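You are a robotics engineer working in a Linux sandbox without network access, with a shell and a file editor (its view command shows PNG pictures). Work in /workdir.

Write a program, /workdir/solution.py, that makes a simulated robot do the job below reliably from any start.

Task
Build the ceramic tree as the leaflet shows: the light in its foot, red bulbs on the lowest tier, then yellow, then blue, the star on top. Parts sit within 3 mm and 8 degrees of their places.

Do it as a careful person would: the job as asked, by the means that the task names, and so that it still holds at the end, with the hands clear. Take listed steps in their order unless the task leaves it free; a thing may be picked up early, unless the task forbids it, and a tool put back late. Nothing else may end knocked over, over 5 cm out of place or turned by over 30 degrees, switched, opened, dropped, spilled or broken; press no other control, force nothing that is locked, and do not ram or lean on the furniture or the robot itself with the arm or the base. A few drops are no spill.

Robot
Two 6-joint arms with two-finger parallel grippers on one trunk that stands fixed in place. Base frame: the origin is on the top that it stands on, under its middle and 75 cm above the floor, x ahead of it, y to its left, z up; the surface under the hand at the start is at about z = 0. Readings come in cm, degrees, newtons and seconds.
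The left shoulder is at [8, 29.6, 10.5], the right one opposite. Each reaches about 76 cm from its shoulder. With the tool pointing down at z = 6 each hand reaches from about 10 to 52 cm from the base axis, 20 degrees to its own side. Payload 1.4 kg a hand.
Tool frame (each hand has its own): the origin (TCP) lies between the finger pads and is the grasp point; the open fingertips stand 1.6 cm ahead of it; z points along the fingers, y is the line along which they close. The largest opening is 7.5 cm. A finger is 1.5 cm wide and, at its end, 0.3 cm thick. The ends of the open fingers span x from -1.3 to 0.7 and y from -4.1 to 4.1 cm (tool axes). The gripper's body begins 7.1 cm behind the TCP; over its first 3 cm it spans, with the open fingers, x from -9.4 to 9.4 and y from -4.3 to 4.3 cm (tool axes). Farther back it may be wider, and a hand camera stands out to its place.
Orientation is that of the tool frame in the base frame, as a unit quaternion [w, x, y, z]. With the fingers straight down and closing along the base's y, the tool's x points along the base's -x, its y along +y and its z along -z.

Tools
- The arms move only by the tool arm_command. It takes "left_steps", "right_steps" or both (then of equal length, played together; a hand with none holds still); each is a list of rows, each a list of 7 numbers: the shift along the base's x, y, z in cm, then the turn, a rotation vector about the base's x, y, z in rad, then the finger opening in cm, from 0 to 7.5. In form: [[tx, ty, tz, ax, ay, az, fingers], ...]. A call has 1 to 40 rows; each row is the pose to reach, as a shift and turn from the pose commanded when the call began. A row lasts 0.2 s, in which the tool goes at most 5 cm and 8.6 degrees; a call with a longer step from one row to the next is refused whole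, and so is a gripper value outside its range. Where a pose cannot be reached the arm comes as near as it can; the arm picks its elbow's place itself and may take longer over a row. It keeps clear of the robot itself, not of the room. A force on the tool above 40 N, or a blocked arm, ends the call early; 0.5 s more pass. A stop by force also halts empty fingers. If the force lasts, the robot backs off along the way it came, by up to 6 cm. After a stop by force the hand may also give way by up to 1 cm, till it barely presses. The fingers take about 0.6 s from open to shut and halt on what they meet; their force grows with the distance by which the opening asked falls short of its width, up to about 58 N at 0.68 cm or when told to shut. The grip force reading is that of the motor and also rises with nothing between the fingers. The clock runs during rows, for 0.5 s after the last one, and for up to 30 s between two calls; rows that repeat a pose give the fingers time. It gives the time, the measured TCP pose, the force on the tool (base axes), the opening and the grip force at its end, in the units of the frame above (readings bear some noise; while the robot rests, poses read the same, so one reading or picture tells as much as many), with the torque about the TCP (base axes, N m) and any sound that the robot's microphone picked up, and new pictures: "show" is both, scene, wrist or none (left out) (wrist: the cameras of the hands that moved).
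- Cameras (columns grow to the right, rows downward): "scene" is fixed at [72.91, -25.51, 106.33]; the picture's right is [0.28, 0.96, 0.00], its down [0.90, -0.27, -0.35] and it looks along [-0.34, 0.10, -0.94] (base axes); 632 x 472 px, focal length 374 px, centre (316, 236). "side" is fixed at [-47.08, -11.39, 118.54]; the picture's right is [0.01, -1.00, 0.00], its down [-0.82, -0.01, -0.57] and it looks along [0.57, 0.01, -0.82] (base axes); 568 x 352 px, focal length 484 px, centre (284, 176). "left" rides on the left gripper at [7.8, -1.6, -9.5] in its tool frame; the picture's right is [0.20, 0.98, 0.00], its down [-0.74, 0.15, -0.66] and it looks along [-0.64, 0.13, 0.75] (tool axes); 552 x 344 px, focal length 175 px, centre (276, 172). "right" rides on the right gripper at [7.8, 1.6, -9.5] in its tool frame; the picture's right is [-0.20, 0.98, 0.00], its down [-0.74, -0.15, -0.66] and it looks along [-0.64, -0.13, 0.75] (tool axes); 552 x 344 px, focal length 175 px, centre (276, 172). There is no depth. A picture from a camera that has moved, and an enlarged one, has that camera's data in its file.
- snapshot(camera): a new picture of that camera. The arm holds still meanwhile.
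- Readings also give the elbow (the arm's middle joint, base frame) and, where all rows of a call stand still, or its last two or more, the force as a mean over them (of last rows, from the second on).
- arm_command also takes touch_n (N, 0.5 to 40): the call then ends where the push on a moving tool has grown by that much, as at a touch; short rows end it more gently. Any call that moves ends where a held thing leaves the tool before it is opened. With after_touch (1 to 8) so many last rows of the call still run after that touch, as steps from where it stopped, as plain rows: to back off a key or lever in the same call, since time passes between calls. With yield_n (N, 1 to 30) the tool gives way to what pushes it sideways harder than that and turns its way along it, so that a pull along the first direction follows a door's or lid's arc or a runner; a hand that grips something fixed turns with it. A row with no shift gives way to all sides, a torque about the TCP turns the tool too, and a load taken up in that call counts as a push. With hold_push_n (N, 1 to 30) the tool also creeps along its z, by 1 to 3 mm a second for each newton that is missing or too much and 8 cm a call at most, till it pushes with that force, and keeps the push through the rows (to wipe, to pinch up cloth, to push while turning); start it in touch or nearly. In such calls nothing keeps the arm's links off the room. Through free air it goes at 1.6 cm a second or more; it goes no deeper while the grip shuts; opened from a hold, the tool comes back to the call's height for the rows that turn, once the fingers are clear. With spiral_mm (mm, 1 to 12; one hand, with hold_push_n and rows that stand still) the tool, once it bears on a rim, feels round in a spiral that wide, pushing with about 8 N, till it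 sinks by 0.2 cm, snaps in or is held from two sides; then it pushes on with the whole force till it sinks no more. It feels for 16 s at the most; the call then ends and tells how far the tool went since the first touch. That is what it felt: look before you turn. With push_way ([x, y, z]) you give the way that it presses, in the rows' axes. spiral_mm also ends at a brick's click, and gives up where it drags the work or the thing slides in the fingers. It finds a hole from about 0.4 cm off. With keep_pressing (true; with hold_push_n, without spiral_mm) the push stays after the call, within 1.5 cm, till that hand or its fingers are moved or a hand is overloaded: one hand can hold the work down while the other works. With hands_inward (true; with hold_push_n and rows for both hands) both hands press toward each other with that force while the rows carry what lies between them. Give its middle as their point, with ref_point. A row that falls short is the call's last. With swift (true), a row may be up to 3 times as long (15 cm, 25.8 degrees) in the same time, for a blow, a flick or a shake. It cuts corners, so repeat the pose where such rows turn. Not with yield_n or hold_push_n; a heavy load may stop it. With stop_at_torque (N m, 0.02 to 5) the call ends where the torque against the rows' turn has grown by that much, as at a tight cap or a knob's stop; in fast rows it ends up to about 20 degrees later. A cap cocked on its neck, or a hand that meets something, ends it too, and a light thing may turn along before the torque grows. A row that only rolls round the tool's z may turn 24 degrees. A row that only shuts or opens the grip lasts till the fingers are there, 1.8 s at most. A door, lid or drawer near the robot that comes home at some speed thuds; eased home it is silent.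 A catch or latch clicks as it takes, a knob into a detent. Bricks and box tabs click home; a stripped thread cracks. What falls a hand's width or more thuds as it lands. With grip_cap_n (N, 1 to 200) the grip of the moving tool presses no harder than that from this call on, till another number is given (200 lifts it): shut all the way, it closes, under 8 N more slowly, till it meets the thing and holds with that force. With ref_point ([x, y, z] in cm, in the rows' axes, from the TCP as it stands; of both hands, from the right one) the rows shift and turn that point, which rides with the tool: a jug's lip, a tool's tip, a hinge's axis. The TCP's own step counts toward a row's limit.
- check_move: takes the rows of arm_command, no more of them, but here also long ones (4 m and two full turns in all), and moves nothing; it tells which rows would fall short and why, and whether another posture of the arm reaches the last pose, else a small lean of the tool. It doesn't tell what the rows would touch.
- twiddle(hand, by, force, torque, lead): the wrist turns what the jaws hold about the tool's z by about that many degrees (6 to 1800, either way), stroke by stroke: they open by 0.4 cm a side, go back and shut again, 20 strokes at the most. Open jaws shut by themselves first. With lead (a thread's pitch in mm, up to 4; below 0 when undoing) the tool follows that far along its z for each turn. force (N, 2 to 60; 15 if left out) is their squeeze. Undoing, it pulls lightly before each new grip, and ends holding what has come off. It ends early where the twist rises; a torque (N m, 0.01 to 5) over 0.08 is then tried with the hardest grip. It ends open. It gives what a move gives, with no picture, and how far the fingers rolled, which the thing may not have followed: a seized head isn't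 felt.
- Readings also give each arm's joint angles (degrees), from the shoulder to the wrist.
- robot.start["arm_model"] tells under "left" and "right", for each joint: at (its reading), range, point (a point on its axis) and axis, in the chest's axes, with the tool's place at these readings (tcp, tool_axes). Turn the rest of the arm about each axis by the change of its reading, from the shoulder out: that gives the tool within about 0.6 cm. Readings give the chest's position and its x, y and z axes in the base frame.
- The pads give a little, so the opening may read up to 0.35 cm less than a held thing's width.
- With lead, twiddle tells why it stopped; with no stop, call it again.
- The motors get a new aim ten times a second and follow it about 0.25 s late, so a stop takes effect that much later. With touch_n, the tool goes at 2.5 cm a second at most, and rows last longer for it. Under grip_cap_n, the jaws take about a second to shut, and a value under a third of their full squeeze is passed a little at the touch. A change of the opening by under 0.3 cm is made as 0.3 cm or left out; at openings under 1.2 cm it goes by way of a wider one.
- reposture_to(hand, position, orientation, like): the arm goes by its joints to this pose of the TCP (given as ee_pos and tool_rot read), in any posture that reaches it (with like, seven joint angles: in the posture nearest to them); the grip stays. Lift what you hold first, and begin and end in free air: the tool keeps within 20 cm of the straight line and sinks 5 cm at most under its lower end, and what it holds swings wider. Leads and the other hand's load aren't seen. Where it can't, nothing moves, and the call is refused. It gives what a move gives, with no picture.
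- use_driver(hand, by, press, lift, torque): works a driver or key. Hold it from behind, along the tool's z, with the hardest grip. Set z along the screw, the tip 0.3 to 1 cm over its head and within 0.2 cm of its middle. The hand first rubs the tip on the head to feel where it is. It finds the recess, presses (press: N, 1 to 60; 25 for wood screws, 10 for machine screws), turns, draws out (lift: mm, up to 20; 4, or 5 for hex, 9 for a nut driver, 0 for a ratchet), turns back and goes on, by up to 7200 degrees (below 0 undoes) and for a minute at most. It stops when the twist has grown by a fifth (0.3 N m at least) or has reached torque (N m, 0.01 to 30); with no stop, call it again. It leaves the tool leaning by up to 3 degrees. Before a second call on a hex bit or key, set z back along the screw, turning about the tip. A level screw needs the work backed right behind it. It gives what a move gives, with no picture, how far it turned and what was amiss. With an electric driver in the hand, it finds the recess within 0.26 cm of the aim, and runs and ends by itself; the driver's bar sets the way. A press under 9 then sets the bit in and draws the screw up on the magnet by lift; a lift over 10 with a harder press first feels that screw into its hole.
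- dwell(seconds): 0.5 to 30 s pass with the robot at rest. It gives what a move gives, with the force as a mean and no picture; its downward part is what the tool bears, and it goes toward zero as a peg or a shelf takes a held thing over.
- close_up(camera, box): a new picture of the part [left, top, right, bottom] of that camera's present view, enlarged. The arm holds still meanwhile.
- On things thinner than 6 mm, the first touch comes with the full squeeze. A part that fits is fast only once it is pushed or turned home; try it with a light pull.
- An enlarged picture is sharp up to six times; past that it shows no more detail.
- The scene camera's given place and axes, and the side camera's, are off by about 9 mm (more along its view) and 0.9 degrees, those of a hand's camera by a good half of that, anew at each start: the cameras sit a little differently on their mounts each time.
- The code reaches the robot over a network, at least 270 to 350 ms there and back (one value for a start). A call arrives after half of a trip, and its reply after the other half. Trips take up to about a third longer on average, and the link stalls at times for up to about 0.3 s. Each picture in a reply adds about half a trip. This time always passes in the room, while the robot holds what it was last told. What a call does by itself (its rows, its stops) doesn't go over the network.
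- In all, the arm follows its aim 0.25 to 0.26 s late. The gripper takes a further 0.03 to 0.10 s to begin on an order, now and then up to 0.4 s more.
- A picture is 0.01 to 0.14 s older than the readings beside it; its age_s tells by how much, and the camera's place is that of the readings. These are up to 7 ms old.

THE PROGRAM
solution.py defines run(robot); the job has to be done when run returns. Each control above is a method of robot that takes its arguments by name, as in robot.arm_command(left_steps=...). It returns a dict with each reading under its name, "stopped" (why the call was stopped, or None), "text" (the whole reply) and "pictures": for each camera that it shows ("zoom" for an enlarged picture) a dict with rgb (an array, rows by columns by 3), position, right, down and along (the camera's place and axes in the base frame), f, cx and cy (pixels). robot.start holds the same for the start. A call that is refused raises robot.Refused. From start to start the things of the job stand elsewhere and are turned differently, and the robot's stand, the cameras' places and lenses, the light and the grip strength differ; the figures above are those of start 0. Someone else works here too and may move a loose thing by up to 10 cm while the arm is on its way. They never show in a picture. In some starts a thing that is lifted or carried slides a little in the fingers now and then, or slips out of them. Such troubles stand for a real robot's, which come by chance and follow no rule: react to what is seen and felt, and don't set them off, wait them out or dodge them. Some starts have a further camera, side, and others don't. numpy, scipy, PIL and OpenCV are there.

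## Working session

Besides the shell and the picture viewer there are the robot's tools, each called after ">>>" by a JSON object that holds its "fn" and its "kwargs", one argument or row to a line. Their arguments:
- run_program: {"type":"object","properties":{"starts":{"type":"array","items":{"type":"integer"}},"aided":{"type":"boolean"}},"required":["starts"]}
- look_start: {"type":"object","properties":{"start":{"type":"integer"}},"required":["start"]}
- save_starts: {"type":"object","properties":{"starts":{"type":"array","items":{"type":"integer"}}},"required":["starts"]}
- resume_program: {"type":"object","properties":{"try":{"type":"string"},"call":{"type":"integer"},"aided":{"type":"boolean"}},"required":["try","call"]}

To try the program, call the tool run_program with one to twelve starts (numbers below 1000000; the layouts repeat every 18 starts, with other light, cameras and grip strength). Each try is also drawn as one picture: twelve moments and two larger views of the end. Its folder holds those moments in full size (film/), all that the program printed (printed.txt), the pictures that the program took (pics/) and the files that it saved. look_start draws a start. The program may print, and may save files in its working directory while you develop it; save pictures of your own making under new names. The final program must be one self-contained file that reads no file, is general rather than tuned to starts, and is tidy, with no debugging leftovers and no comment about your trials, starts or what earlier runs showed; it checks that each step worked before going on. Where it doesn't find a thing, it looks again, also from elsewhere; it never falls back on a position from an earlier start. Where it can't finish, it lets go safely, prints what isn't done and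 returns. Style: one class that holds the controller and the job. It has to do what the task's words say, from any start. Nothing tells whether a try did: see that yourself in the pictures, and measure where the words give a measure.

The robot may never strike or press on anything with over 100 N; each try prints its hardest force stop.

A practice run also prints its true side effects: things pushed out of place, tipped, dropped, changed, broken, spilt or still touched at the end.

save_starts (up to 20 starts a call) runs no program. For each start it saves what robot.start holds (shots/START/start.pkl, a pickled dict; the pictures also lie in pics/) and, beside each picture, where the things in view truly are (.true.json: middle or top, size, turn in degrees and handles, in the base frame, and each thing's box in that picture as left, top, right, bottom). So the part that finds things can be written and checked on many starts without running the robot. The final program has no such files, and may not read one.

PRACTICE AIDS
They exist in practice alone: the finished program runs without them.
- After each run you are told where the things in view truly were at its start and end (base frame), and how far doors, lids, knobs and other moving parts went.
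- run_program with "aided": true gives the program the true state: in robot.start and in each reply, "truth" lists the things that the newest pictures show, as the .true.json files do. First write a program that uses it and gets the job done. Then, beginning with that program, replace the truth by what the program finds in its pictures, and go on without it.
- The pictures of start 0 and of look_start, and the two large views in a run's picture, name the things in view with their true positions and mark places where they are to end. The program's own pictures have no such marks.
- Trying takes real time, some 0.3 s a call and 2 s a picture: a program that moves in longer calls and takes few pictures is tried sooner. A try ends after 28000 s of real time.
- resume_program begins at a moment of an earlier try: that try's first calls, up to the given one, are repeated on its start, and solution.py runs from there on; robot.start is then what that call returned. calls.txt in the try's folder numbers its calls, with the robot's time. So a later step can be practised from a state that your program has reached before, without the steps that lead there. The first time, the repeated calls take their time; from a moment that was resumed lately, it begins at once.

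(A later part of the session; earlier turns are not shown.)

```bash
cd /workdir; cat dev/p7_plan.py dev/p8_hands.py
```

```text
    # ------------------------------------------------------------ planning

    @staticmethod
    def turns_for(pose, period):
        """The turns about its own axis at which a part at a pose can be gripped."""
        return np.arange(0, 2 * np.pi - DEG, period or (np.pi if pose[2, 2] < 0.5 else TURNS[1]))

    def grips(self, part, poses, gape, focus):
        """The cost of having the hand on a part at some poses, by arm, tilt and pose."""
        tools = grasp(part, poses, TILTS.reshape(-1, *(poses.ndim - 2) * [1]))
        return np.array([self.strain(arm, tools, part.width + gape, focus, part.depth + 3, weight=part.weight)
                         for arm in self.arms])

    def stations(self, part, host, poses, seat=None):
        """Poses at one place where a part may be put; at each it may be turned in all the ways that look alike."""
        final = seat is not None
        turns = TURNS[::6] if final and part.period else self.turns_for(poses[0], part.period)
        seats = poses[:, None] @ turn(2, turns)
        places = self.world(host) @ seats
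        focus = places[0, 0, :3, 3] + Z * (part.depth + 0.3) if host and part.radius < 2.5 else None
        costs = np.max([self.grips(part, places @ turn(2, key * part.period), part.parting if final else GAPE, focus)
                        .min(-1) for key in range(part.keys if final else 1)], 0)
        end_on = 3 * np.exp(-(TILTS / DEG + 39) ** 2 / 18 ** 2) * (part.pegged and host is not None)
        return [SimpleNamespace(host=host, seats=seats[k], seat=seat, focus=focus, costs=costs[..., k] + end_on,
                                onward=0.0 if final else np.inf) for k in range(len(poses))]

    def seatings(self, arm, station):
        """The cost of each way in which the part can be turned at a station, held as it is."""
        part = arm.held.model
        poses = shift(z=0.4) @ self.world(station.host) @ station.seats @ inverse(arm.held.pose)
        return self.strain(arm, poses, part.width + part.parting, station.focus, part.depth + 1.5, weight=part.weight)

    def room_at(self, spots, radius, moving):
        """The room that a moving thing of some radius would have around it at some spots."""
        obstacles = [(self.world(thing), thing.solids) for thing in self.things if thing is not moving]
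        obstacles += [(np.eye(4), STAND)] + [(arm.frames[0], LIMBS[0]) for arm in self.arms]
        return np.min([gaps(spots[:, None], np.zeros(1), *pair, radius + 6) for pair in obstacles], 0) - radius

    def free_spots(self, radius, moving):
        """Bare places of the table among those where things have stood, with the room around each."""
        spots = GROUND[self.on_table(GROUND, radius + 2)]
        edges = ConvexHull(self.places).equations
        spots = spots[(spots[:, :2] @ edges[:, :2].T + edges[:, 2]).max(1) < 2]
        room = self.room_at(spots, radius, moving)
        return spots[room > 1.5, :2], room[room > 1.5]

    def reaches(self, spots):
        """For each arm how far some spots on the table lie from its base."""
        return np.array([length(spots - arm.base[:2, 3]) for arm in self.arms])

    def unhandiness(self, spots):
        """For each arm how ill some spots suit it to work at: too near, too far or too close to the stand."""
        return ((self.reaches(spots) - 35) / 5.5) ** 2 + (np.maximum(28 - length(spots), 0) / 4) ** 2

    def stops(self, thing):
        """Places where a part may wait to be taken in another way or by the other hand."""
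        part, board, stops = thing.model, self.one('board'), []
        rests = part.rests[part.rests[:, 2, 2] < 0.5] if part.pegged else part.rests
        if board and part.pegged:
            others = np.array([self.world(other)[:3, 3] for other in self.things if other not in (thing, board)])
            for hole in shift(*board.model.holes[::2].T, BOARD_TOP - part.depth):
                if length(others - (board.pose @ hole)[:3, 3]).min() > 3:
                    stops += self.stations(part, board, hole[None])
        if len(rests):
            spots, room = self.free_spots(max(part.radius, 3.0), thing)
            costs = np.array([(1, 0), (0, 1), (1, 1)]) @ self.unhandiness(spots) - room * (1 + part.radius / 5)
            for k in np.unique(np.argsort(costs)[:, :2]):
                stops += self.stations(part, None, shift(*spots[k]) @ rests)
        return stops

    def first_grips(self, thing):
        """The cost of taking a part where it is, by arm and tilt; past failures shuffle the choice."""
        pose, part = self.world(thing), thing.model
        costs = self.grips(part, pose @ turn(2, self.turns_for(pose, part.period)), GAPE, self.top_of(thing)).min(-1)
        return costs + thing.failures * (1 + 2 * self.dice.random(costs.shape))

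    def legs(self, thing, stations):
        """For each station the cheapest way of bringing a part there."""
        if thing.parent in self.arms:
            ways = [(self.seatings(thing.parent, station).min(), thing.parent, None) for station in stations]
        else:
            totals = self.first_grips(thing) + [station.costs for station in stations]
            best = [np.unravel_index(total.argmin(), total.shape) for total in totals]
            ways = [(total.min(), self.arms[arm], TILTS[tilt]) for total, (arm, tilt) in zip(totals, best)]
        return [SimpleNamespace(thing=thing, station=station, cost=cost + station.onward, arm=arm, tilt=tilt)
                for station, (cost, arm, tilt) in zip(stations, ways)]

    def plan(self, things, goals):
        """The first leg of the cheapest way from one of some parts to one of some stations, or None.

        A part that has failed to go in as it is held is put down first.
        """
        direct = cheapest(leg for thing in things for leg in self.legs(thing, goals))
        stuck = things[0].parent in self.arms and things[0].failures > 1
        if direct and direct.cost < 2 * LEG and not stuck:
            return direct
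        stops = self.stops(things[0])
        for _ in range(3):
            ahead = np.min([station.costs + station.onward for station in goals + stops], 0)
            for stop in stops:
                stop.onward = LEG + (stop.costs + ahead).min()
        relayed = cheapest(leg for thing in things for leg in self.legs(thing, stops)) if stops else None
        return relayed if relayed and stuck else cheapest((direct, relayed))

    def tugging(self, tier):
        """How a hand can work on the nearest socket of a tier that stands too far for a grip, or None.

        It pinches the socket and pulls; one that lies too far aside is first swept round with shut fingers.
        """
        reaches = self.reaches(tier.pose[:2, 3])
        if tier.parent or not tier.kind.endswith('tier') or reaches.min() < HANDY_REACH + 2:
            return None
        arm, legs = self.arms[reaches.argmin()], []
        heading = np.arctan2(*(tier.pose - arm.base)[1::-1, 3])
        away, left = turn(2, heading)[:3, :2].T
        socket = min(tier.model.sockets @ tier.pose[:3, :3].T, key=lambda socket: socket @ away)
        opening, point, stroke = 2.4, socket, -max(reaches.min() - HANDY_REACH, 5) * away
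        if abs(aside := socket @ left) > 0.45 * length(socket):
            opening, point = 0.0, socket + 1.6 * np.sign(aside) * left
            stroke = -1.6 * aside * left - 0.5 * abs(aside) * away
        swings, tilts, rolls = np.mgrid[-22.5:23:7.5, 31:70:1.5, -45:46:7.5].reshape(3, -1) * DEG
        holds = attitude(heading + swings, tilts) @ turn(2, rolls) @ shift(-FINGER[0, 1], 0, -FINGER[0, 0])
        poses = shift(*tier.pose[:3, 3] + point + 0.7 * away + Z) @ holds
        cost = self.strain(arm, poses, opening, room=-0.4) + (2 + 10 * opening) * rolls ** 2
        for share in (0.4, 0.6, 0.8, 1.0):
            if self.room_at(tier.pose[None, :3, 3] + Z + share * stroke, tier.model.radius, tier) < -0.5:
                break
            if opening:
                cost = np.maximum(cost, self.strain(arm, shift(*share * stroke) @ poses, opening, room=-0.4))
            legs.append(SimpleNamespace(thing=tier, arm=arm, away=away, opening=opening, stroke=share * stroke,
                                        hold=inverse(tier.pose) @ poses[cost.argmin()], cost=cost.min() - 15 * share))
        return cheapest(legs)
    # ------------------------------------------------------------ picking and placing

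    def steer(self, arm, move, goal, look, tolerance):
        """Moves to the pose that goal() gives and corrects by sight till the tool is there."""
        for attempt in range(7):
            if length(twist_of(inverse(arm.pose) @ goal())[:3]) > 40 * DEG:
                break
            move(arm, goal())
            if not look():
                raise RuntimeError(f'the {arm.name} hand has lost sight of its work')
            miss = goal()[:3, 3] - arm.pose[:3, 3]
            if length(miss[:2]) < tolerance + 0.02 * attempt and abs(miss[2]) < 0.12 + tolerance + 0.04 * attempt:
                return
        self.relax(arm)
        raise RuntimeError(f'the {arm.name} arm does not come to its aim')

    def pick(self, arm, thing, tilt):
        """Takes a part, lifts it and sees how it sits in the fingers."""
        part, opening = thing.model, min(7.5, thing.model.width + GAPE)

        def look():
            return self.look(arm, [thing], self.outline_points(thing), 1.2)

        for attempt in range(3):
            pose = self.world(thing)
            turns = self.turns_for(pose, part.period)
            poses = grasp(part, pose @ turn(2, turns), tilt)
            cost = self.strain(arm, poses, opening, self.top_of(thing), 3)
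            cost += 0.3 * Rotation.from_matrix((inverse(arm.pose) @ poses)[:, :3, :3]).magnitude()
            if not np.isfinite(cost.min()):
                raise RuntimeError(f'the {thing.kind} cannot be gripped that way')
            self.nudge(thing, turns[cost.argmin()] * np.eye(6)[2])
            above = self.highest(arm, poses[cost.argmin()], 6)
            if attempt and length(twist_of(inverse(arm.pose) @ above) * (8, 8, 8, 1, 1, 1)) < 2.5:
                break
            self.travel(arm, above, opening)
            if not self.look(arm, [thing]) and not look():
                self.lose(thing)
                self.look(arm, [])
                raise RuntimeError(f'the {thing.kind} is not where it was')
        clear = self.top_of(thing)[2] - above[2, 3] + 7.4
        for move, height, tolerance in ((self.slide, clear, 0.3), (self.alight, 0.0, 0.13)):
            self.steer(arm, move, lambda: self.highest(arm, grasp(part, self.world(thing), tilt), height), look,
                       tolerance)
        self.grip(arm, part.force)
        if not -0.5 < arm.width - part.width < 0.2 + 0.1 * part.width:
            self.release(arm, opening)
            raise RuntimeError(f'the fingers have missed the {thing.kind}')
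        self.take_over(arm, thing)
        self.lift(arm, 6)
        look()

    def tug(self, leg):
        """Swivels or pulls a far tier by a socket of its rim."""
        arm, tier = leg.arm, leg.thing
        for _ in range(2):
            self.travel(arm, shift(*3 * Z - 4 * leg.away) @ tier.pose @ leg.hold, leg.opening)
            if not self.look(arm, [tier]):
                self.lose(tier)
                raise RuntimeError(f'the {tier.kind} is not where it was')
            if (fresh := self.tugging(tier)) and fresh.arm is arm and fresh.opening == leg.opening:
                leg = fresh
        self.steer(arm, self.slide, lambda: shift(*0.5 * Z - 2.2 * leg.away) @ tier.pose @ leg.hold,
                   lambda: self.look(arm, [tier], self.outline_points(tier), 1.2), 0.2)
        advances = shift(*np.outer(leg.away, np.linspace(-2.2, 0, 8))) @ shift(z=-0.4 * leg.opening)
        self.follow(arm, solve_joints(arm.base, advances @ tier.pose @ leg.hold), free=False)
        self.attempt(self.grip, arm, 30)
        if arm.width > leg.opening - 1.4:
            self.attempt(self.slide, arm, shift(*0.2 * leg.opening * Z + leg.stroke) @ arm.pose, 0.8, False)
        self.release(arm, leg.opening)
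        self.lift(arm, 6)
        self.lose(tier)
        self.look(arm, [])

    def put(self, arm, station):
        """Brings the held part to a station, lets it go there and makes sure that it sits."""
        thing, part, host = arm.held, arm.held.model, station.host
        keyed, error = part.keys > 1 and station.seat is not None, np.zeros(3)
        for attempt in range(8 if keyed else 5):
            if keyed or not attempt:
                seat = self.approach(arm, station, not attempt)
            height, push = self.lower(arm, host, seat, error)
            allowed = 0.45 - 0.05 * max(push, 0) if part.pegged else 0.2 + 0.1 * part.depth
            if height < (allowed + 0.03 * attempt if host else 1.0):
                break
            self.lift(arm, 1.2)
            self.loosen(thing, slack(part, 2, 0.04))
            error = np.r_[self.dice.normal(size=2) * 0.05 * (attempt // part.keys), 0]
            if keyed:
                self.nudge(thing, part.period * np.eye(6)[2])
            elif part.pegged and height > part.depth - 0.4:
                error[:2] += self.misjudged(arm, height - part.depth + 0.07, attempt)
        else:
            raise RuntimeError(f'the {thing.kind} does not go into its place')
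        self.hand_over(thing, host, seat)
        self.release(arm, part.width + part.parting)
        self.lift(arm, part.height - part.grip + 2)
        self.confirm(arm, thing, seat)
        thing.seat = station.seat

    def misjudged(self, arm, excess, attempt):
        """A guess at the eye's error, after a peg has met the rim by some excess higher than it was seen.

        The error lies along the line of sight; where that is level, the guesses go to and fro.
        """
        ray = self.world(arm.held)[:3, 3] - self.world(arm.camera)[:3, 3]
        way, slope = np.split(ray / length(ray[:2]), [2])
        felt = np.clip(-excess * slope / (slope ** 2 + 0.15), -0.2, 0.2)
        return way * (felt + (-1) ** attempt * (0.2 + 0.15 * (attempt // 2)) * np.exp(-(slope / 0.4) ** 2))

    def approach(self, arm, station, first):
        """Brings the held part over a station, turned the handiest way; gives its seat there."""
        thing, part, host = arm.held, arm.held.model, station.host
        depth = part.depth if host else 0.0
        cost = self.seatings(arm, station)
        if not np.isfinite(cost.min()):
            raise RuntimeError(f'the {thing.kind} cannot be put down as it is held')
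        seat = station.seats[cost.argmin()]
        if host and first and part.radius > 2.5:
            self.look_past(arm, host, shift(z=depth + 4) @ self.world(host) @ seat @ inverse(thing.pose))
        self.travel(arm, self.highest(arm, self.world(host) @ seat @ inverse(thing.pose), depth + 4))
        if host:
            self.behold(arm, self.work(thing, host), self.work_points(thing, host, seat))
        return seat

    def look_past(self, arm, host, pose):
        """Sees the host from a place beside a pose over it, where the wide part in the hand doesn't hide it."""
        camera, part = arm.camera, arm.held.model
        offsets = np.concatenate([turn(2, TURNS[::2])[:, :3, 0] * (part.radius + room) for room in (2, 5, 9)])
        dips = np.array([0, 20])[:, None] * DEG
        poses = shift(*offsets.T) @ pose @ turn(1, dips)
        marks = apply(inverse(poses @ camera.pose), self.outline_points(host)[::5])
        hand = [(self.relation(camera, body)[0], body.solids) for body in (arm, arm.held)]
        free = cast(np.zeros(3), marks.reshape(-1, 3), hand)[0].reshape(marks.shape[:-1]) > length(marks)
        shown = free & in_frame(camera.picture, project(camera.picture, marks), 15)
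        cost = self.strain(arm, poses, part.width) + 0.3 * length(offsets) + 8 * dips - 20 * shown.mean(-1)
        cost[shown.mean(-1) < 0.35] = np.inf
        if np.isfinite(cost.min()):
            self.travel(arm, poses.reshape(-1, 4, 4)[cost.argmin()])
            self.behold(arm, [host, arm.held], np.vstack([self.outline_points(host), self.outline_points(arm.held)]))

    def behold(self, arm, targets, points):
        """Makes sure of the held part and of its host, which is sought anew if it has gone."""
        if self.look(arm, targets, points, 3) or self.look(arm, targets):
            return
        if len(targets) > 1 and self.look(arm, targets[1:]):
            self.refind(targets[0])
        raise RuntimeError(f'the {arm.name} hand does not see its work')

    @staticmethod
    def work(thing, host):
        """What has to show while a part is steered; a wide one hides its host."""
        return [host, thing] if host and thing.model.radius < 2.5 else [thing]

    def work_points(self, thing, host, seat):
        """What a picture has to hold while a part is steered to a seat."""
        around = apply(self.world(host) @ seat, [(x, y, thing.model.depth) for x in (-3, 3) for y in (-3, 3)])
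        return np.vstack([self.outline_points(thing), around])

    def lower(self, arm, host, seat, error):
        """Steers the held part over a seat, allowing for an error of the eye, and lowers it.

        Gives the height above the seat at which it has come to a stand, and the force that it has met with.
        """
        thing = arm.held
        depth = thing.model.depth if host else 0.0

        def look():
            return self.look(arm, self.work(thing, host), self.work_points(thing, host, seat), 1.2) or host is None

        def height():
            return self.world(thing)[2, 3] - (self.world(host) @ seat)[2, 3]

        def hover():
            return shift(*Z * (depth + 0.45) - error) @ self.world(host) @ seat @ inverse(thing.pose)

        self.steer(arm, self.alight if host else self.slide, hover, look, 0.07 if host else 0.5)
        self.probe(thing, host, seat, 'aligned')
        unloaded = arm.push
        self.slide(arm, shift(z=-height() - (0.2 if host else 0.5)) @ arm.pose, 0.3, free=False)
        self.probe(thing, host, seat, 'down')
        return height(), arm.push - unloaded

    def confirm(self, arm, thing, seat):
        """Sees that a part just let go of sits where it should."""
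        if not self.look(arm, [thing], self.outline_points(thing), 2) and not self.inspect(thing):
            self.lose(thing)
            raise RuntimeError(f'the {thing.kind} has not stayed in its place')
        self.probe(thing, thing.parent, seat, 'released')
        offset = twist_of(inverse(thing.pose) @ seat)
        if length(offset[:2]) > 7 * DEG or length(offset[3:]) > (0.4 if thing.parent else 1.0):
            raise RuntimeError(f'the {thing.kind} does not sit right')
        self.pin(thing, seat)
```

```bash
cd /workdir; cat dev/p9_job.py
```

```text
    # ------------------------------------------------------------ the job

    def refind(self, thing):
        """Seeks a host that is not where it was; a bare one is forgotten and found like any other part."""
        root = self.root(thing)
        if not any(guest.seat is not None for guest in self.guests(root)):
            return self.lose(root)
        for double in [other for other in self.things if other.kind == root.kind and other is not root]:
            self.forget(double)
        self.loosen(root, self.resting_spread(root, 4.0, 30))
        for arm in self.arms:
            self.park(arm)
        for view in self.close_ups(thing, 2.5):
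            self.locate(view, thing)
        self.inspect(thing)

    def close_ups(self, thing, zoom):
        """Enlarged pictures of a thing from the fixed cameras."""
        for camera in self.cameras:
            if camera.parent is None:
                middle = project(camera.picture, apply(inverse(camera.pose), [self.top_of(thing)]))[0]
                yield self.shoot(camera, middle, zoom)

    def empty_seats(self, kind, host_kind):
        host = self.one(host_kind)
        taken = [guest.seat for guest in self.guests(host) if guest.kind == kind] if host else []
        return [seat for seat in range(len(MODELS[host_kind].seats[kind])) if seat not in taken]

    def undone(self):
        return [step for step in STEPS if self.empty_seats(*step)]

    def next_leg(self, kind, host):
        held = [arm.held for arm in self.arms if arm.held]
        goals = [goal for seat in self.empty_seats(kind, host.kind)
                 for goal in self.stations(MODELS[kind], host, host.model.seats[kind][[seat]], seat)]
        return self.plan(held or self.loose(kind), goals)

    def advance(self, kind, host_kind):
        """Carries one part one leg of its way toward a seat of this step."""
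        host = self.one(host_kind)
        for arm in self.arms:
            if arm.held and arm.held.kind != kind:
                return self.set_aside(arm)
        if host is None or not self.loose(kind):
            return self.search(kind if host else host_kind)
        if host_kind == 'foot' and not any(arm.held for arm in self.arms):
            self.square_up(host)
        leg = self.resiting(host) or self.clearing(kind) or self.next_leg(kind, host)
        if leg is None or leg.cost > 2 * LEG and leg.thing.kind == kind:
            if pull := self.tugging(self.loose(kind)[0]):
                return self.tug(pull)
        leg = leg or self.making_way(kind, host)
        if leg is None:
            self.look_anew(kind)
            raise LookupError(f'no {kind} can be brought to its place')
        leg.thing.failures += 1
        if leg.arm.held is None:
            self.pick(leg.arm, leg.thing, leg.tilt)
        self.put(leg.arm, leg.station)
        leg.thing.failures -= 1

    def bystanders(self, kind, spots):
        """The loose parts of other kinds that lie near some spots, the nearest first; none while a hand is full."""
        if any(arm.held for arm in self.arms):
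            return []
        others = [(length(spots - self.world(thing)[:3, 3]).min() - thing.model.radius, thing)
                  for other in set(KIT[1:]) - {kind} for thing in self.loose(other)]
        return [thing for distance, thing in sorted(others, key=lambda pair: pair[0]) if distance < 18]

    def removal(self, thing, spots):
        """The leg that takes a part well away from some spots, or None."""
        stops, present = self.stops(thing), length(spots - self.world(thing)[:3, 3]).min()
        for stop in stops:
            distance = length(spots - (self.world(stop.host) @ stop.seats[0])[:3, 3]).min()
            stop.onward = max(0.0, 22 - distance) ** 2 / 5 if distance > present + 3 else np.inf
        return cheapest(self.legs(thing, stops)) if stops else None

    def clearing(self, kind):
        """Before a tier goes on, the leg that takes away a loose part which the grown tree would hem in, or None."""
        foot = self.one('foot')
        for other in self.bystanders(kind, foot.pose[None, :3, 3]) if kind.endswith('tier') else ():
            present = self.first_grips(other).min()
            foot.solids = foot.model.solids + GROWN_TREE
            hemmed = self.first_grips(other).min() > present + LEG
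            foot.solids = foot.model.solids
            if hemmed and other.failures < 2 and (leg := self.removal(other, foot.pose[None, :3, 3])):
                return leg
        return None

    def making_way(self, kind, host):
        """The leg that takes away a loose part which keeps those of a kind from their seats, or None."""
        spots = np.array([self.world(thing)[:3, 3] for thing in self.loose(kind) + [host]])
        for other in self.bystanders(kind, spots)[:5]:
            self.things.remove(other)
            blocks = self.next_leg(kind, host) is not None
            self.things.append(other)
            if blocks and (leg := self.removal(other, spots)):
                return leg
        return None

    def look_anew(self, kind):
        """Forgets the loose parts of a kind and looks at their places from close by, in case they were misread."""
        for thing in [thing for thing in self.loose(kind) if thing.parent not in self.arms]:
            point = self.top_of(thing)
            arm = self.visit(point, (20, 26, 34))
            self.lose(thing)
            if arm:
                self.look(arm, [], [point], 3 + 2 * thing.model.radius)

    def resiting(self, foot):
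        """The leg that takes a bare foot from an unhandy place to one where the hands get all around the tree."""
        if foot.parent or self.guests(foot) or foot.failures > 1 or any(arm.held for arm in self.arms):
            return None
        present = self.unhandiness(foot.pose[:2, 3]).min()
        if present < LEG:
            return None
        stops = self.stops(foot)
        for stop in stops:
            unhandiness = self.unhandiness(stop.seats[0, :2, 3]).min()
            stop.onward = unhandiness if unhandiness < present - LEG / 2 else np.inf
        return cheapest(self.legs(foot, stops))

    def recover(self):
        """Gets the hands free of whatever they are near, after a step that went wrong."""
        for arm in self.arms:
            if self.has_lost(arm):
                self.lose(arm.held)
                self.release(arm, 3.0)
            if self.clearances(arm, arm.joints[None], arm.width, arm.held).min() < 2:
                self.lift(arm, 4)

    def audit(self):
        """Looks the finished tree over; a bulb or the star that is gone from it has to be put in again."""
        pegs = [(thing, thing.sightings) for thing in self.things if thing.model.pegged and thing.seat is not None]
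        for arm in self.arms:
            self.park(arm)
        for view in self.close_ups(self.one('medium tier'), 4):
            self.study(view)
        for thing, sightings in pegs:
            if thing.sightings == sightings and self.inspect(thing) is False:
                self.lose(thing)

    def attempt(self, step, *arguments):
        """Runs a step; gives the trouble that has cut it short, or None."""
        try:
            step(*arguments)
        except (RuntimeError, LookupError, ValueError, self.robot.Refused) as trouble:
            print(f'Trouble: {trouble}.')
            return trouble
        return None

    def work_through(self):
        """Does the steps that are left, recovering from mishaps as long as there is some progress."""
        patience = PATIENCE
        while self.undone() and patience > 0:
            seated = sum(thing.seat is not None for thing in self.things)
            trouble = self.attempt(self.advance, *self.undone()[0])
            if trouble:
                self.attempt(self.recover)
            patience -= 8 if isinstance(trouble, LookupError) else 2 if trouble else 1
            if sum(thing.seat is not None for thing in self.things) > seated:
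                patience = PATIENCE

    def set_aside(self, arm):
        """Puts what a hand still holds in a free place."""
        stops = self.stops(arm.held)
        costs = [self.seatings(arm, stop).min() for stop in stops]
        if not np.isfinite(costs).any():
            raise LookupError(f'there is no place for the {arm.held.kind}')
        self.put(arm, stops[np.argmin(costs)])

    def set_down(self, arm):
        """Lowers what a hand still holds straight down till it touches, and lets it go there."""
        drop = self.outline_points(arm.held)[:, 2].min() + 0.3
        self.attempt(lambda: self.follow(arm, self.line(arm, shift(z=-drop) @ arm.pose, 0.5), False, touch_n=8))
        self.lose(arm.held)
        self.release(arm, arm.width + GAPE)
        self.lift(arm, 5)

    def build(self):
        """The whole job; it ends with the hands empty and clear, and tells what is left undone."""
        self.attempt(self.explore)
        self.work_through()
        if not self.undone():
            self.attempt(self.audit)
            self.work_through()
        for arm in self.arms:
            for way in (self.set_aside, self.set_down):
                if arm.held:
                    self.attempt(way, arm)
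            self.attempt(self.park, arm)
        for kind, host_kind in self.undone():
            print(f'Not done: {len(self.empty_seats(kind, host_kind))} x {kind} on the {host_kind}.')
        if not self.undone():
            print('The tree is built.')


def run(robot):
    TreeBuilder(robot).build()
```

```bash
cd /workdir; cat dev/p5_motion.py dev/p6_job.py
```

```text
    # ------------------------------------------------------------ moving

    def send(self, arm, rows, **options):
        """Plays rows of commanded joint angles."""
        rows = np.vstack([spaced(arm.mount, np.array([arm.command, rows[0]]), 1.2, 6.5 * DEG)[1:-1], rows])
        for chunk in np.array_split(rows, 1 + (len(rows) - 1) // 24):
            start, poses = tool_pose(arm.mount, arm.command), tool_pose(arm.mount, chunk)
            turns = Rotation.from_matrix(poses[:, :3, :3] @ start[:3, :3].T).as_rotvec()
            steps = np.c_[poses[:, :3, 3] - start[:3, 3], turns, np.full(len(chunk), arm.opening)]
            reply = self.robot.arm_command(**{arm.name + '_steps': steps.tolist()}, **options)
            self.read(arm, reply)
            short = 'out of reach' in reply['text'] and length(arm.told[:3, 3] - poses[-1, :3, 3]) > 0.7
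            arm.command = chunk[-1]
            if short or reply['stopped']:
                arm.command, arm.sag, arm.lead = arm.reading, np.zeros(6), 0.0
            if short:
                arm.barred.append(rows[-1])
                raise RuntimeError(f'the {arm.name} arm falls short')
            if reply['stopped']:
                raise RuntimeError(f"the {arm.name} arm was stopped: {reply['stopped']}")
            if self.has_lost(arm):
                raise RuntimeError(f'the {arm.held.kind} has slipped out')

    @staticmethod
    def has_lost(arm):
        return arm.held is not None and arm.width < 0.5 * arm.held.model.width

    @staticmethod
    def burden(arm):
        return arm.held.model.weight if arm.held else 0.0

    def follow(self, arm, path, free=True, **options):
        """Drives an arm through rows of true joint angles, leading each joint for its friction and the load.

        What a move through free air falls short by is allowed for in the moves that follow.
        """
        aims = path + arm.reading - arm.joints
        busy = np.ptp(aims, axis=0) > 0.05 * DEG
        ways = np.sign(np.diff(aims, axis=0))
        rows = np.where(busy, aims + JOINT_LAG * np.vstack([ways[0], ways]), arm.command - arm.lead)
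        leads = give(arm.base, path, self.burden(arm))
        arm.lead = leads[-1]
        self.send(arm, rows + leads, **options)
        miss = (arm.reading - aims[-1]) * busy * free
        allowance = miss * (0.9 - 0.4 / (1 + (miss / (0.2 * DEG)) ** 2))
        before, after = tool_pose(arm.mount, np.array([arm.command, arm.command + allowance]))
        arm.command = arm.command + allowance
        arm.sag = arm.sag + np.r_[twist_of(inverse(before) @ after)[:3], after[:3, 3] - before[:3, 3]]

    def line(self, arm, goal, step):
        """Rows of true joint angles that take the tool straight to a pose."""
        twist = twist_of(inverse(arm.pose) @ goal)
        path = solve_joints(arm.base, np.array([arm.pose @ motion(twist * share) for share in np.arange(7) / 6]))
        if joint_margin(path[-1] - arm.errors[:6]) < -0.5 * DEG:
            raise RuntimeError(f"a pose is out of the {arm.name} arm's reach")
        return spaced(arm.base, path, step, 6.5 * DEG)

    def slide(self, arm, goal, step=1.2, free=True):
        self.follow(arm, self.line(arm, goal, step), free)

    def alight(self, arm, goal):
        """Comes down on a pose with every joint on the move, so that friction acts alike each time."""
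        end, above = solve_joints(arm.base, np.array([goal, shift(z=0.8) @ goal]))
        back = np.where(above - end > 1e-6, 1, -1) * np.clip(abs(above - end), 1.3 * JOINT_LAG, 4 * DEG)
        lead_in = self.line(arm, tool_pose(arm.base, end + 0.95 * back), 1.2)
        self.follow(arm, np.vstack([lead_in, end + np.outer((1, 0.66, 0.33, 0), back)]))

    def highest(self, arm, pose, height):
        """A pose raised by up to that height, as far as the arm can follow."""
        poses = shift(z=np.linspace(0, height, 13)) @ pose
        reached = joint_margin(solve_joints(arm.base, poses) - arm.errors[:6]) > DEG
        return poses[np.cumprod(reached[1:]).sum()]

    def lift(self, arm, height):
        self.slide(arm, self.highest(arm, arm.pose, height))

    def grip(self, arm, force):
        arm.opening, arm.sag = 0.0, np.zeros(6)
        self.send(arm, arm.command[None], grip_cap_n=force)

    @staticmethod
    def relax(arm):
        """Stops allowing for what the moves have fallen short by, once the cause of that is gone."""
        told = shift(*-arm.sag[3:]) @ tool_pose(arm.mount, arm.command) @ motion(-arm.sag * (1, 1, 1, 0, 0, 0))
        arm.command, arm.sag = solve_joints(arm.mount, told), np.zeros(6)

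    def release(self, arm, opening):
        """Opens the fingers and takes the strain off the joints, so that the hand stays where it is."""
        if arm.held:
            self.relax(arm)
        arm.opening, arm.held, arm.lead = min(opening, 7.5), None, 0.0
        self.send(arm, arm.reading[None])

    def clearances(self, arm, joints, opening, load=None):
        """For each row of joint angles the gap to the table, to the robot and to each thing, up to 4 cm."""
        frames = links(arm.base, joints)
        balls = hand_balls(opening, arm.camera.pose[:3, 3])
        if load:
            filling = part_balls(load.model)
            balls = np.vstack([balls, np.c_[apply(load.pose, filling[:, :3]), filling[:, 3]]])
        hand, limbs = apply(frames[:, 6], balls[:, :3]), limb_balls(frames)
        centres, radii = np.concatenate([hand, limbs], 1), np.r_[balls[:, 3], np.full(limbs.shape[1], 5.5)]
        other = self.arms[arm is self.arms[0]]
        parked = links(other.base, other.rest)
        obstacles = [(self.world(thing), thing.solids) for thing in self.things if thing is not arm.held]
        obstacles += [(np.eye(4), KEEP_OUT), (parked[0], PLINTH), *zip(parked, LIMBS), (parked[6], other.solids)]
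        return np.array([(centres[..., 2] - radii).min(1)]
                        + [gaps(hand, balls[:, 3] + 2.2 - 1.4 * k, frames[:, k], LIMBS[k], 4) for k in (0, 1)]
                        + [gaps(centres, radii, pose, solids, 4) for pose, solids in obstacles])

    def strain(self, arm, poses, opening, focus=None, rise=0.0, room=0.0, weight=0.0):
        """What tool poses cost: much near joint limits and things or with the focus hidden, endless if impossible."""
        joints = solve_joints(arm.base, np.stack([poses, shift(z=rise) @ poses]))
        readings = joints - arm.errors[:6]
        leeway = np.minimum(readings - JOINT_RANGE[0], JOINT_RANGE[1] - readings).min(0)
        lenses = apply(poses, [arm.camera.pose[:3, 3]])[..., 0, :]
        possible = (leeway.min(-1) > 1.5 * DEG) & (lenses[..., 2] > 1)
        bent = abs(give(arm.base, joints[0], weight)).max(-1) / MOST_GIVE
        possible &= bent < 0.9
        for barred in arm.barred:
            possible &= (abs(readings - barred).max(-1) > 12 * DEG).all(0)
        cost = np.full(possible.shape, np.inf)
        if possible.any():
            gap = np.minimum(self.clearances(arm, joints[0][possible], opening) - room, 3)
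            cost[possible] = ((8 * DEG / leeway[possible]).sum(1) + 1.5 * (1 - poses[possible][:, 2, 2] ** 2)
                              + 4 * bent[possible] ** 2
                              + np.where(gap > 0.03, 0.6 / (abs(gap) + 0.1) - 0.6 / 3.1, np.inf).sum(0))
            if focus is not None:
                scene = [(self.world(thing), thing.solids) for thing in self.things if thing is not arm.held]
                for point in focus + 0.7 * turn(2, TURNS[::8])[:, :3, 0]:
                    rays = lenses[possible] - point
                    cost[possible] += 3 * (cast(point, rays, scene + [(np.eye(4), STAND)])[0] < length(rays))
        return cost

    def travel(self, arm, goal, opening=None):
        """Takes the tool to a pose by the shortest free route, with the other arm parked."""
        self.park(self.arms[arm is self.arms[0]])
        self.route(arm, solve_joints(arm.base, goal), opening)

    def route(self, arm, goal, opening=None):
        """Drives an arm to some joint angles by the shortest free path; where none is roomy, a tighter one will do."""
        opening = arm.opening if opening is None else opening
        width = arm.width if arm.held else max(opening, arm.width)
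        ends = np.array([arm.joints, goal])
        at_ends = self.clearances(arm, ends, width, arm.held)
        ample = np.r_[7.0, 1.0, 1.0, np.full(len(at_ends) - 3, min(3.5, 2.0 + self.doubt(None, arm)))][:, None]
        for share, detours in ((1.0, 0), (0.6, 4), (0.3, 8)):
            for path in self.paths(arm, ends, detours):
                joints = spaced(arm.base, path, 1.5, 7 * DEG)
                gained = 0.25 * share * np.arange(len(joints))
                needed = np.minimum(share * ample, np.minimum(at_ends[:, :1] + gained, at_ends[:, 1:] + gained[::-1]))
                bearable = abs(give(arm.base, joints, self.burden(arm))).max() < MOST_GIVE * (1.25 - 0.25 * share)
                if bearable and (self.clearances(arm, joints, width, arm.held) > needed - 0.4).all():
                    arm.opening = opening
                    if arm.held:
                        self.loosen(arm.held, slack(arm.held.model, 0.7, 0.02))
                    return self.follow(arm, spaced(arm.base, path, 2.6 if arm.held else 3.6, 6.5 * DEG))
        raise RuntimeError(f'the {arm.name} arm has no free route')

    def paths(self, arm, ends, detours):
        """Paths between two postures by way of raised ones and of so many chance ones, the shortest first."""
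        lifts = np.array([(0, 0, 0, 0, 0, 0), (0, -7, 0, 0, 0, 0), (0, -15, -3, 0, 0, 0), (0, -30, -5, 0, 0, 0),
                          (0, -5, -6, 11, 0, 0), (0, -10, -12, 22, 0, 0)])
        lifts = np.vstack([lifts, lifts[2] + self.dice.normal(size=(detours, 6)) * (12, 8, 12, 12, 12, 20)]) * DEG
        folded = np.array([0, -20, 95, 60, 0, 0]) * DEG
        limits = JOINT_RANGE + arm.errors[:6] + [[DEG], [-DEG]]
        vias = [np.clip([*(end + lifts), folded + end * (1, 0, 0, 0, 0, 1)], *limits) for end in ends]
        paths = [np.array([ends[0], first, second, ends[1]]) for first in vias[0] for second in vias[1]]
        return sorted(paths, key=lambda path: length(np.diff(path, axis=0) * (3, 3, 2, 1, 1, 1)).sum())

    def park(self, arm):
        """Raises a hand out of the other's way."""
        if abs(arm.joints - arm.rest).max() > 10 * DEG:
            self.route(arm, arm.rest)

    def choose_rest(self, arm):
        swings = np.arange(-40, 41, 10) * DEG
        postures = np.outer(swings, np.eye(6)[0]) + np.array([0, -25, 75, 65, 0, 0]) * DEG
        room = np.minimum(self.clearances(arm, postures, 7.5)[3:].min(0), 3.9)
        arm.rest = postures[(room + 0.5 * swings * np.sign(arm.base[1, 3])).argmax()]

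    def viewpoints(self, arm, target, distances):
        """Tool poses from which the hand's camera has a point in the free half of its view, with their costs."""
        camera = arm.camera
        ray = camera.pose[:3, :3] @ unproject(camera.picture, (camera.picture['cx'], 0.55 * camera.picture['cy']))
        ahead = camera.pose[:3, 3] + np.outer(distances, ray / length(ray))
        attitudes = attitude(TURNS[:, None], np.arange(0, 51, 12.5) * DEG).reshape(-1, 1, 4, 4)
        poses = (shift(*target) @ attitudes @ shift(*-ahead.T)).reshape(-1, 4, 4)
        cost = self.strain(arm, poses, 7.5, target, room=2.5) + 0.08 * np.tile(distances, len(attitudes))
        return poses, np.where(poses[:, 2, 3] > 10, cost, np.inf)

    # ------------------------------------------------------------ exploring

    def explore(self):
        """Finds the leaflet and the parts, and learns the errors of both arms."""
        for camera in self.cameras:
            if camera.parent is None and self.one('leaflet') is None:
                self.find_leaflet(SimpleNamespace(camera=camera, picture=camera.picture, planes={}))
        for arm, swing in itertools.product(self.arms[::-1], (0, 35, -35)):
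            if self.one('leaflet') is None:
                self.route(arm, np.array([swing, -20, 90, 65, 0, 0]) * DEG)
                self.find_leaflet(self.shoot(arm.camera))
        for arm in self.arms:
            self.choose_rest(arm)
            self.park(arm)
        for view in self.survey():
            self.study(view)
        for arm in self.arms:
            self.attempt(self.calibrate, arm)
        self.search(*KIT)

    def calibrate(self, arm):
        """Looks at the big things near an arm from several sides, and at its own fingers."""
        marks = [thing for thing in self.things if thing.model.colour in ('green', 'white')]
        marks.sort(key=lambda thing: abs(length(thing.pose[:3, 3] - arm.base[:3, 3]) - 35) - 4 * thing.model.radius)
        headings = []
        for mark, opening in zip(marks[:2] * 3, (7.5, 4.5, 2.0)):
            if self.visit(self.top_of(mark), (24, 32, 42), headings, [arm], opening):
                self.locate(self.shoot(arm.camera, np.array(arm.camera.picture['rgb'].shape[1::-1]) / 2, 3.0), arm)
                self.look(arm, [])

    def top_of(self, thing):
        """A point just above a thing."""
        corners = self.outline_points(thing)
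        return np.r_[(corners.min(0) + corners.max(0))[:2] / 2, corners[:, 2].max() + 0.2]

    def outline_points(self, thing):
        return apply(self.world(thing), thing.model.corners)

    def visit(self, point, distances, headings=None, arms=None, opening=None):
        """Brings the camera with the best view to a point, from a heading not yet in the list; gives its arm."""
        headings, options = [] if headings is None else headings, []
        for arm in arms or [arm for arm in self.arms if arm.held is None]:
            poses, cost = self.viewpoints(arm, point, distances)
            cost += sum(2 + 2 * np.cos(yaw_of(poses) - heading) for heading in headings)
            options.append((cost.min(), arm, poses[cost.argmin()]))
        cost, arm, pose = min(options, key=lambda option: option[0])
        if not np.isfinite(cost):
            return None
        headings.append(yaw_of(pose))
        self.travel(arm, pose, opening)
        return arm

    def inspect(self, thing):
        """Looks closely at a thing, from another side too if need be.

        True where it is there, False where it plainly isn't, None where its place stays hidden.
        """
        headings, verdict = [], None
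        for _ in range(2):
            arm = self.visit(self.top_of(thing), (20, 26, 34), headings)
            if arm and self.look(arm, [thing], self.outline_points(thing), 3):
                return True
            if arm and self.in_sight(SimpleNamespace(camera=arm.camera, picture=arm.camera.picture),
                                     self.outline_points(thing), 0, [thing]).mean() > 0.5:
                verdict = False
        return verdict

    def square_up(self, foot):
        """Looks down on the foot, from one side after another, till it is known how it is turned."""
        headings = []
        while self.relation(None, foot)[2][2, 2] > (4 * DEG) ** 2 and len(headings) < 4:
            arm = self.visit(self.top_of(foot), (20, 26, 34), headings)
            if arm is None:
                return
            if not self.look(arm, [foot]):
                self.refind(foot)
                raise RuntimeError('the foot is not where it was')
            self.look(arm, [foot], self.outline_points(foot), 0)

    def loose(self, kind):
        return [thing for thing in self.things if thing.kind == kind and thing.seat is None]

    def views(self):
        """Ever more laborious pictures: from where the hands are, from the fixed cameras, then from all around."""
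        for arm in self.arms:
            if abs(arm.joints - arm.rest).max() > 10 * DEG:
                yield self.shoot(arm.camera)
                self.park(arm)
        spots = GROUND[self.on_table(GROUND, 2)]
        worth = np.exp(-length(spots[:, None, :2] - np.array(self.places)).min(1) / 8)
        worth *= 1 + 4 * np.exp(-length(spots[:, :2] - self.last_loss) / 12)
        seen = np.zeros(len(spots), bool)
        for view in self.survey():
            seen |= self.in_sight(view, spots, 3)
            yield view
        worth[seen] *= 0.25
        for _ in range(16):
            target = spots[(worth * ((length(spots[:, None] - spots) < 14) @ worth)).argmax()]
            worth[length(spots - target) < 7] *= 0.1
            arm = self.visit(target, (26, 34, 44))
            if arm:
                view = self.shoot(arm.camera)
                worth[self.in_sight(view, spots, 3) & (length(spots - arm.pose[:3, 3]) < 28)] *= 0.1
                yield view

    def search(self, *kinds):
        """Looks the table over until loose parts of these kinds show, as many of each as are named."""
        views = self.views()
        while missing := [kind for kind in kinds if len(self.loose(kind)) < kinds.count(kind)]:
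            view = next(views, None)
            if view is None:
                raise LookupError(f'no {missing[0]} is to be seen')
            self.study(view)
```

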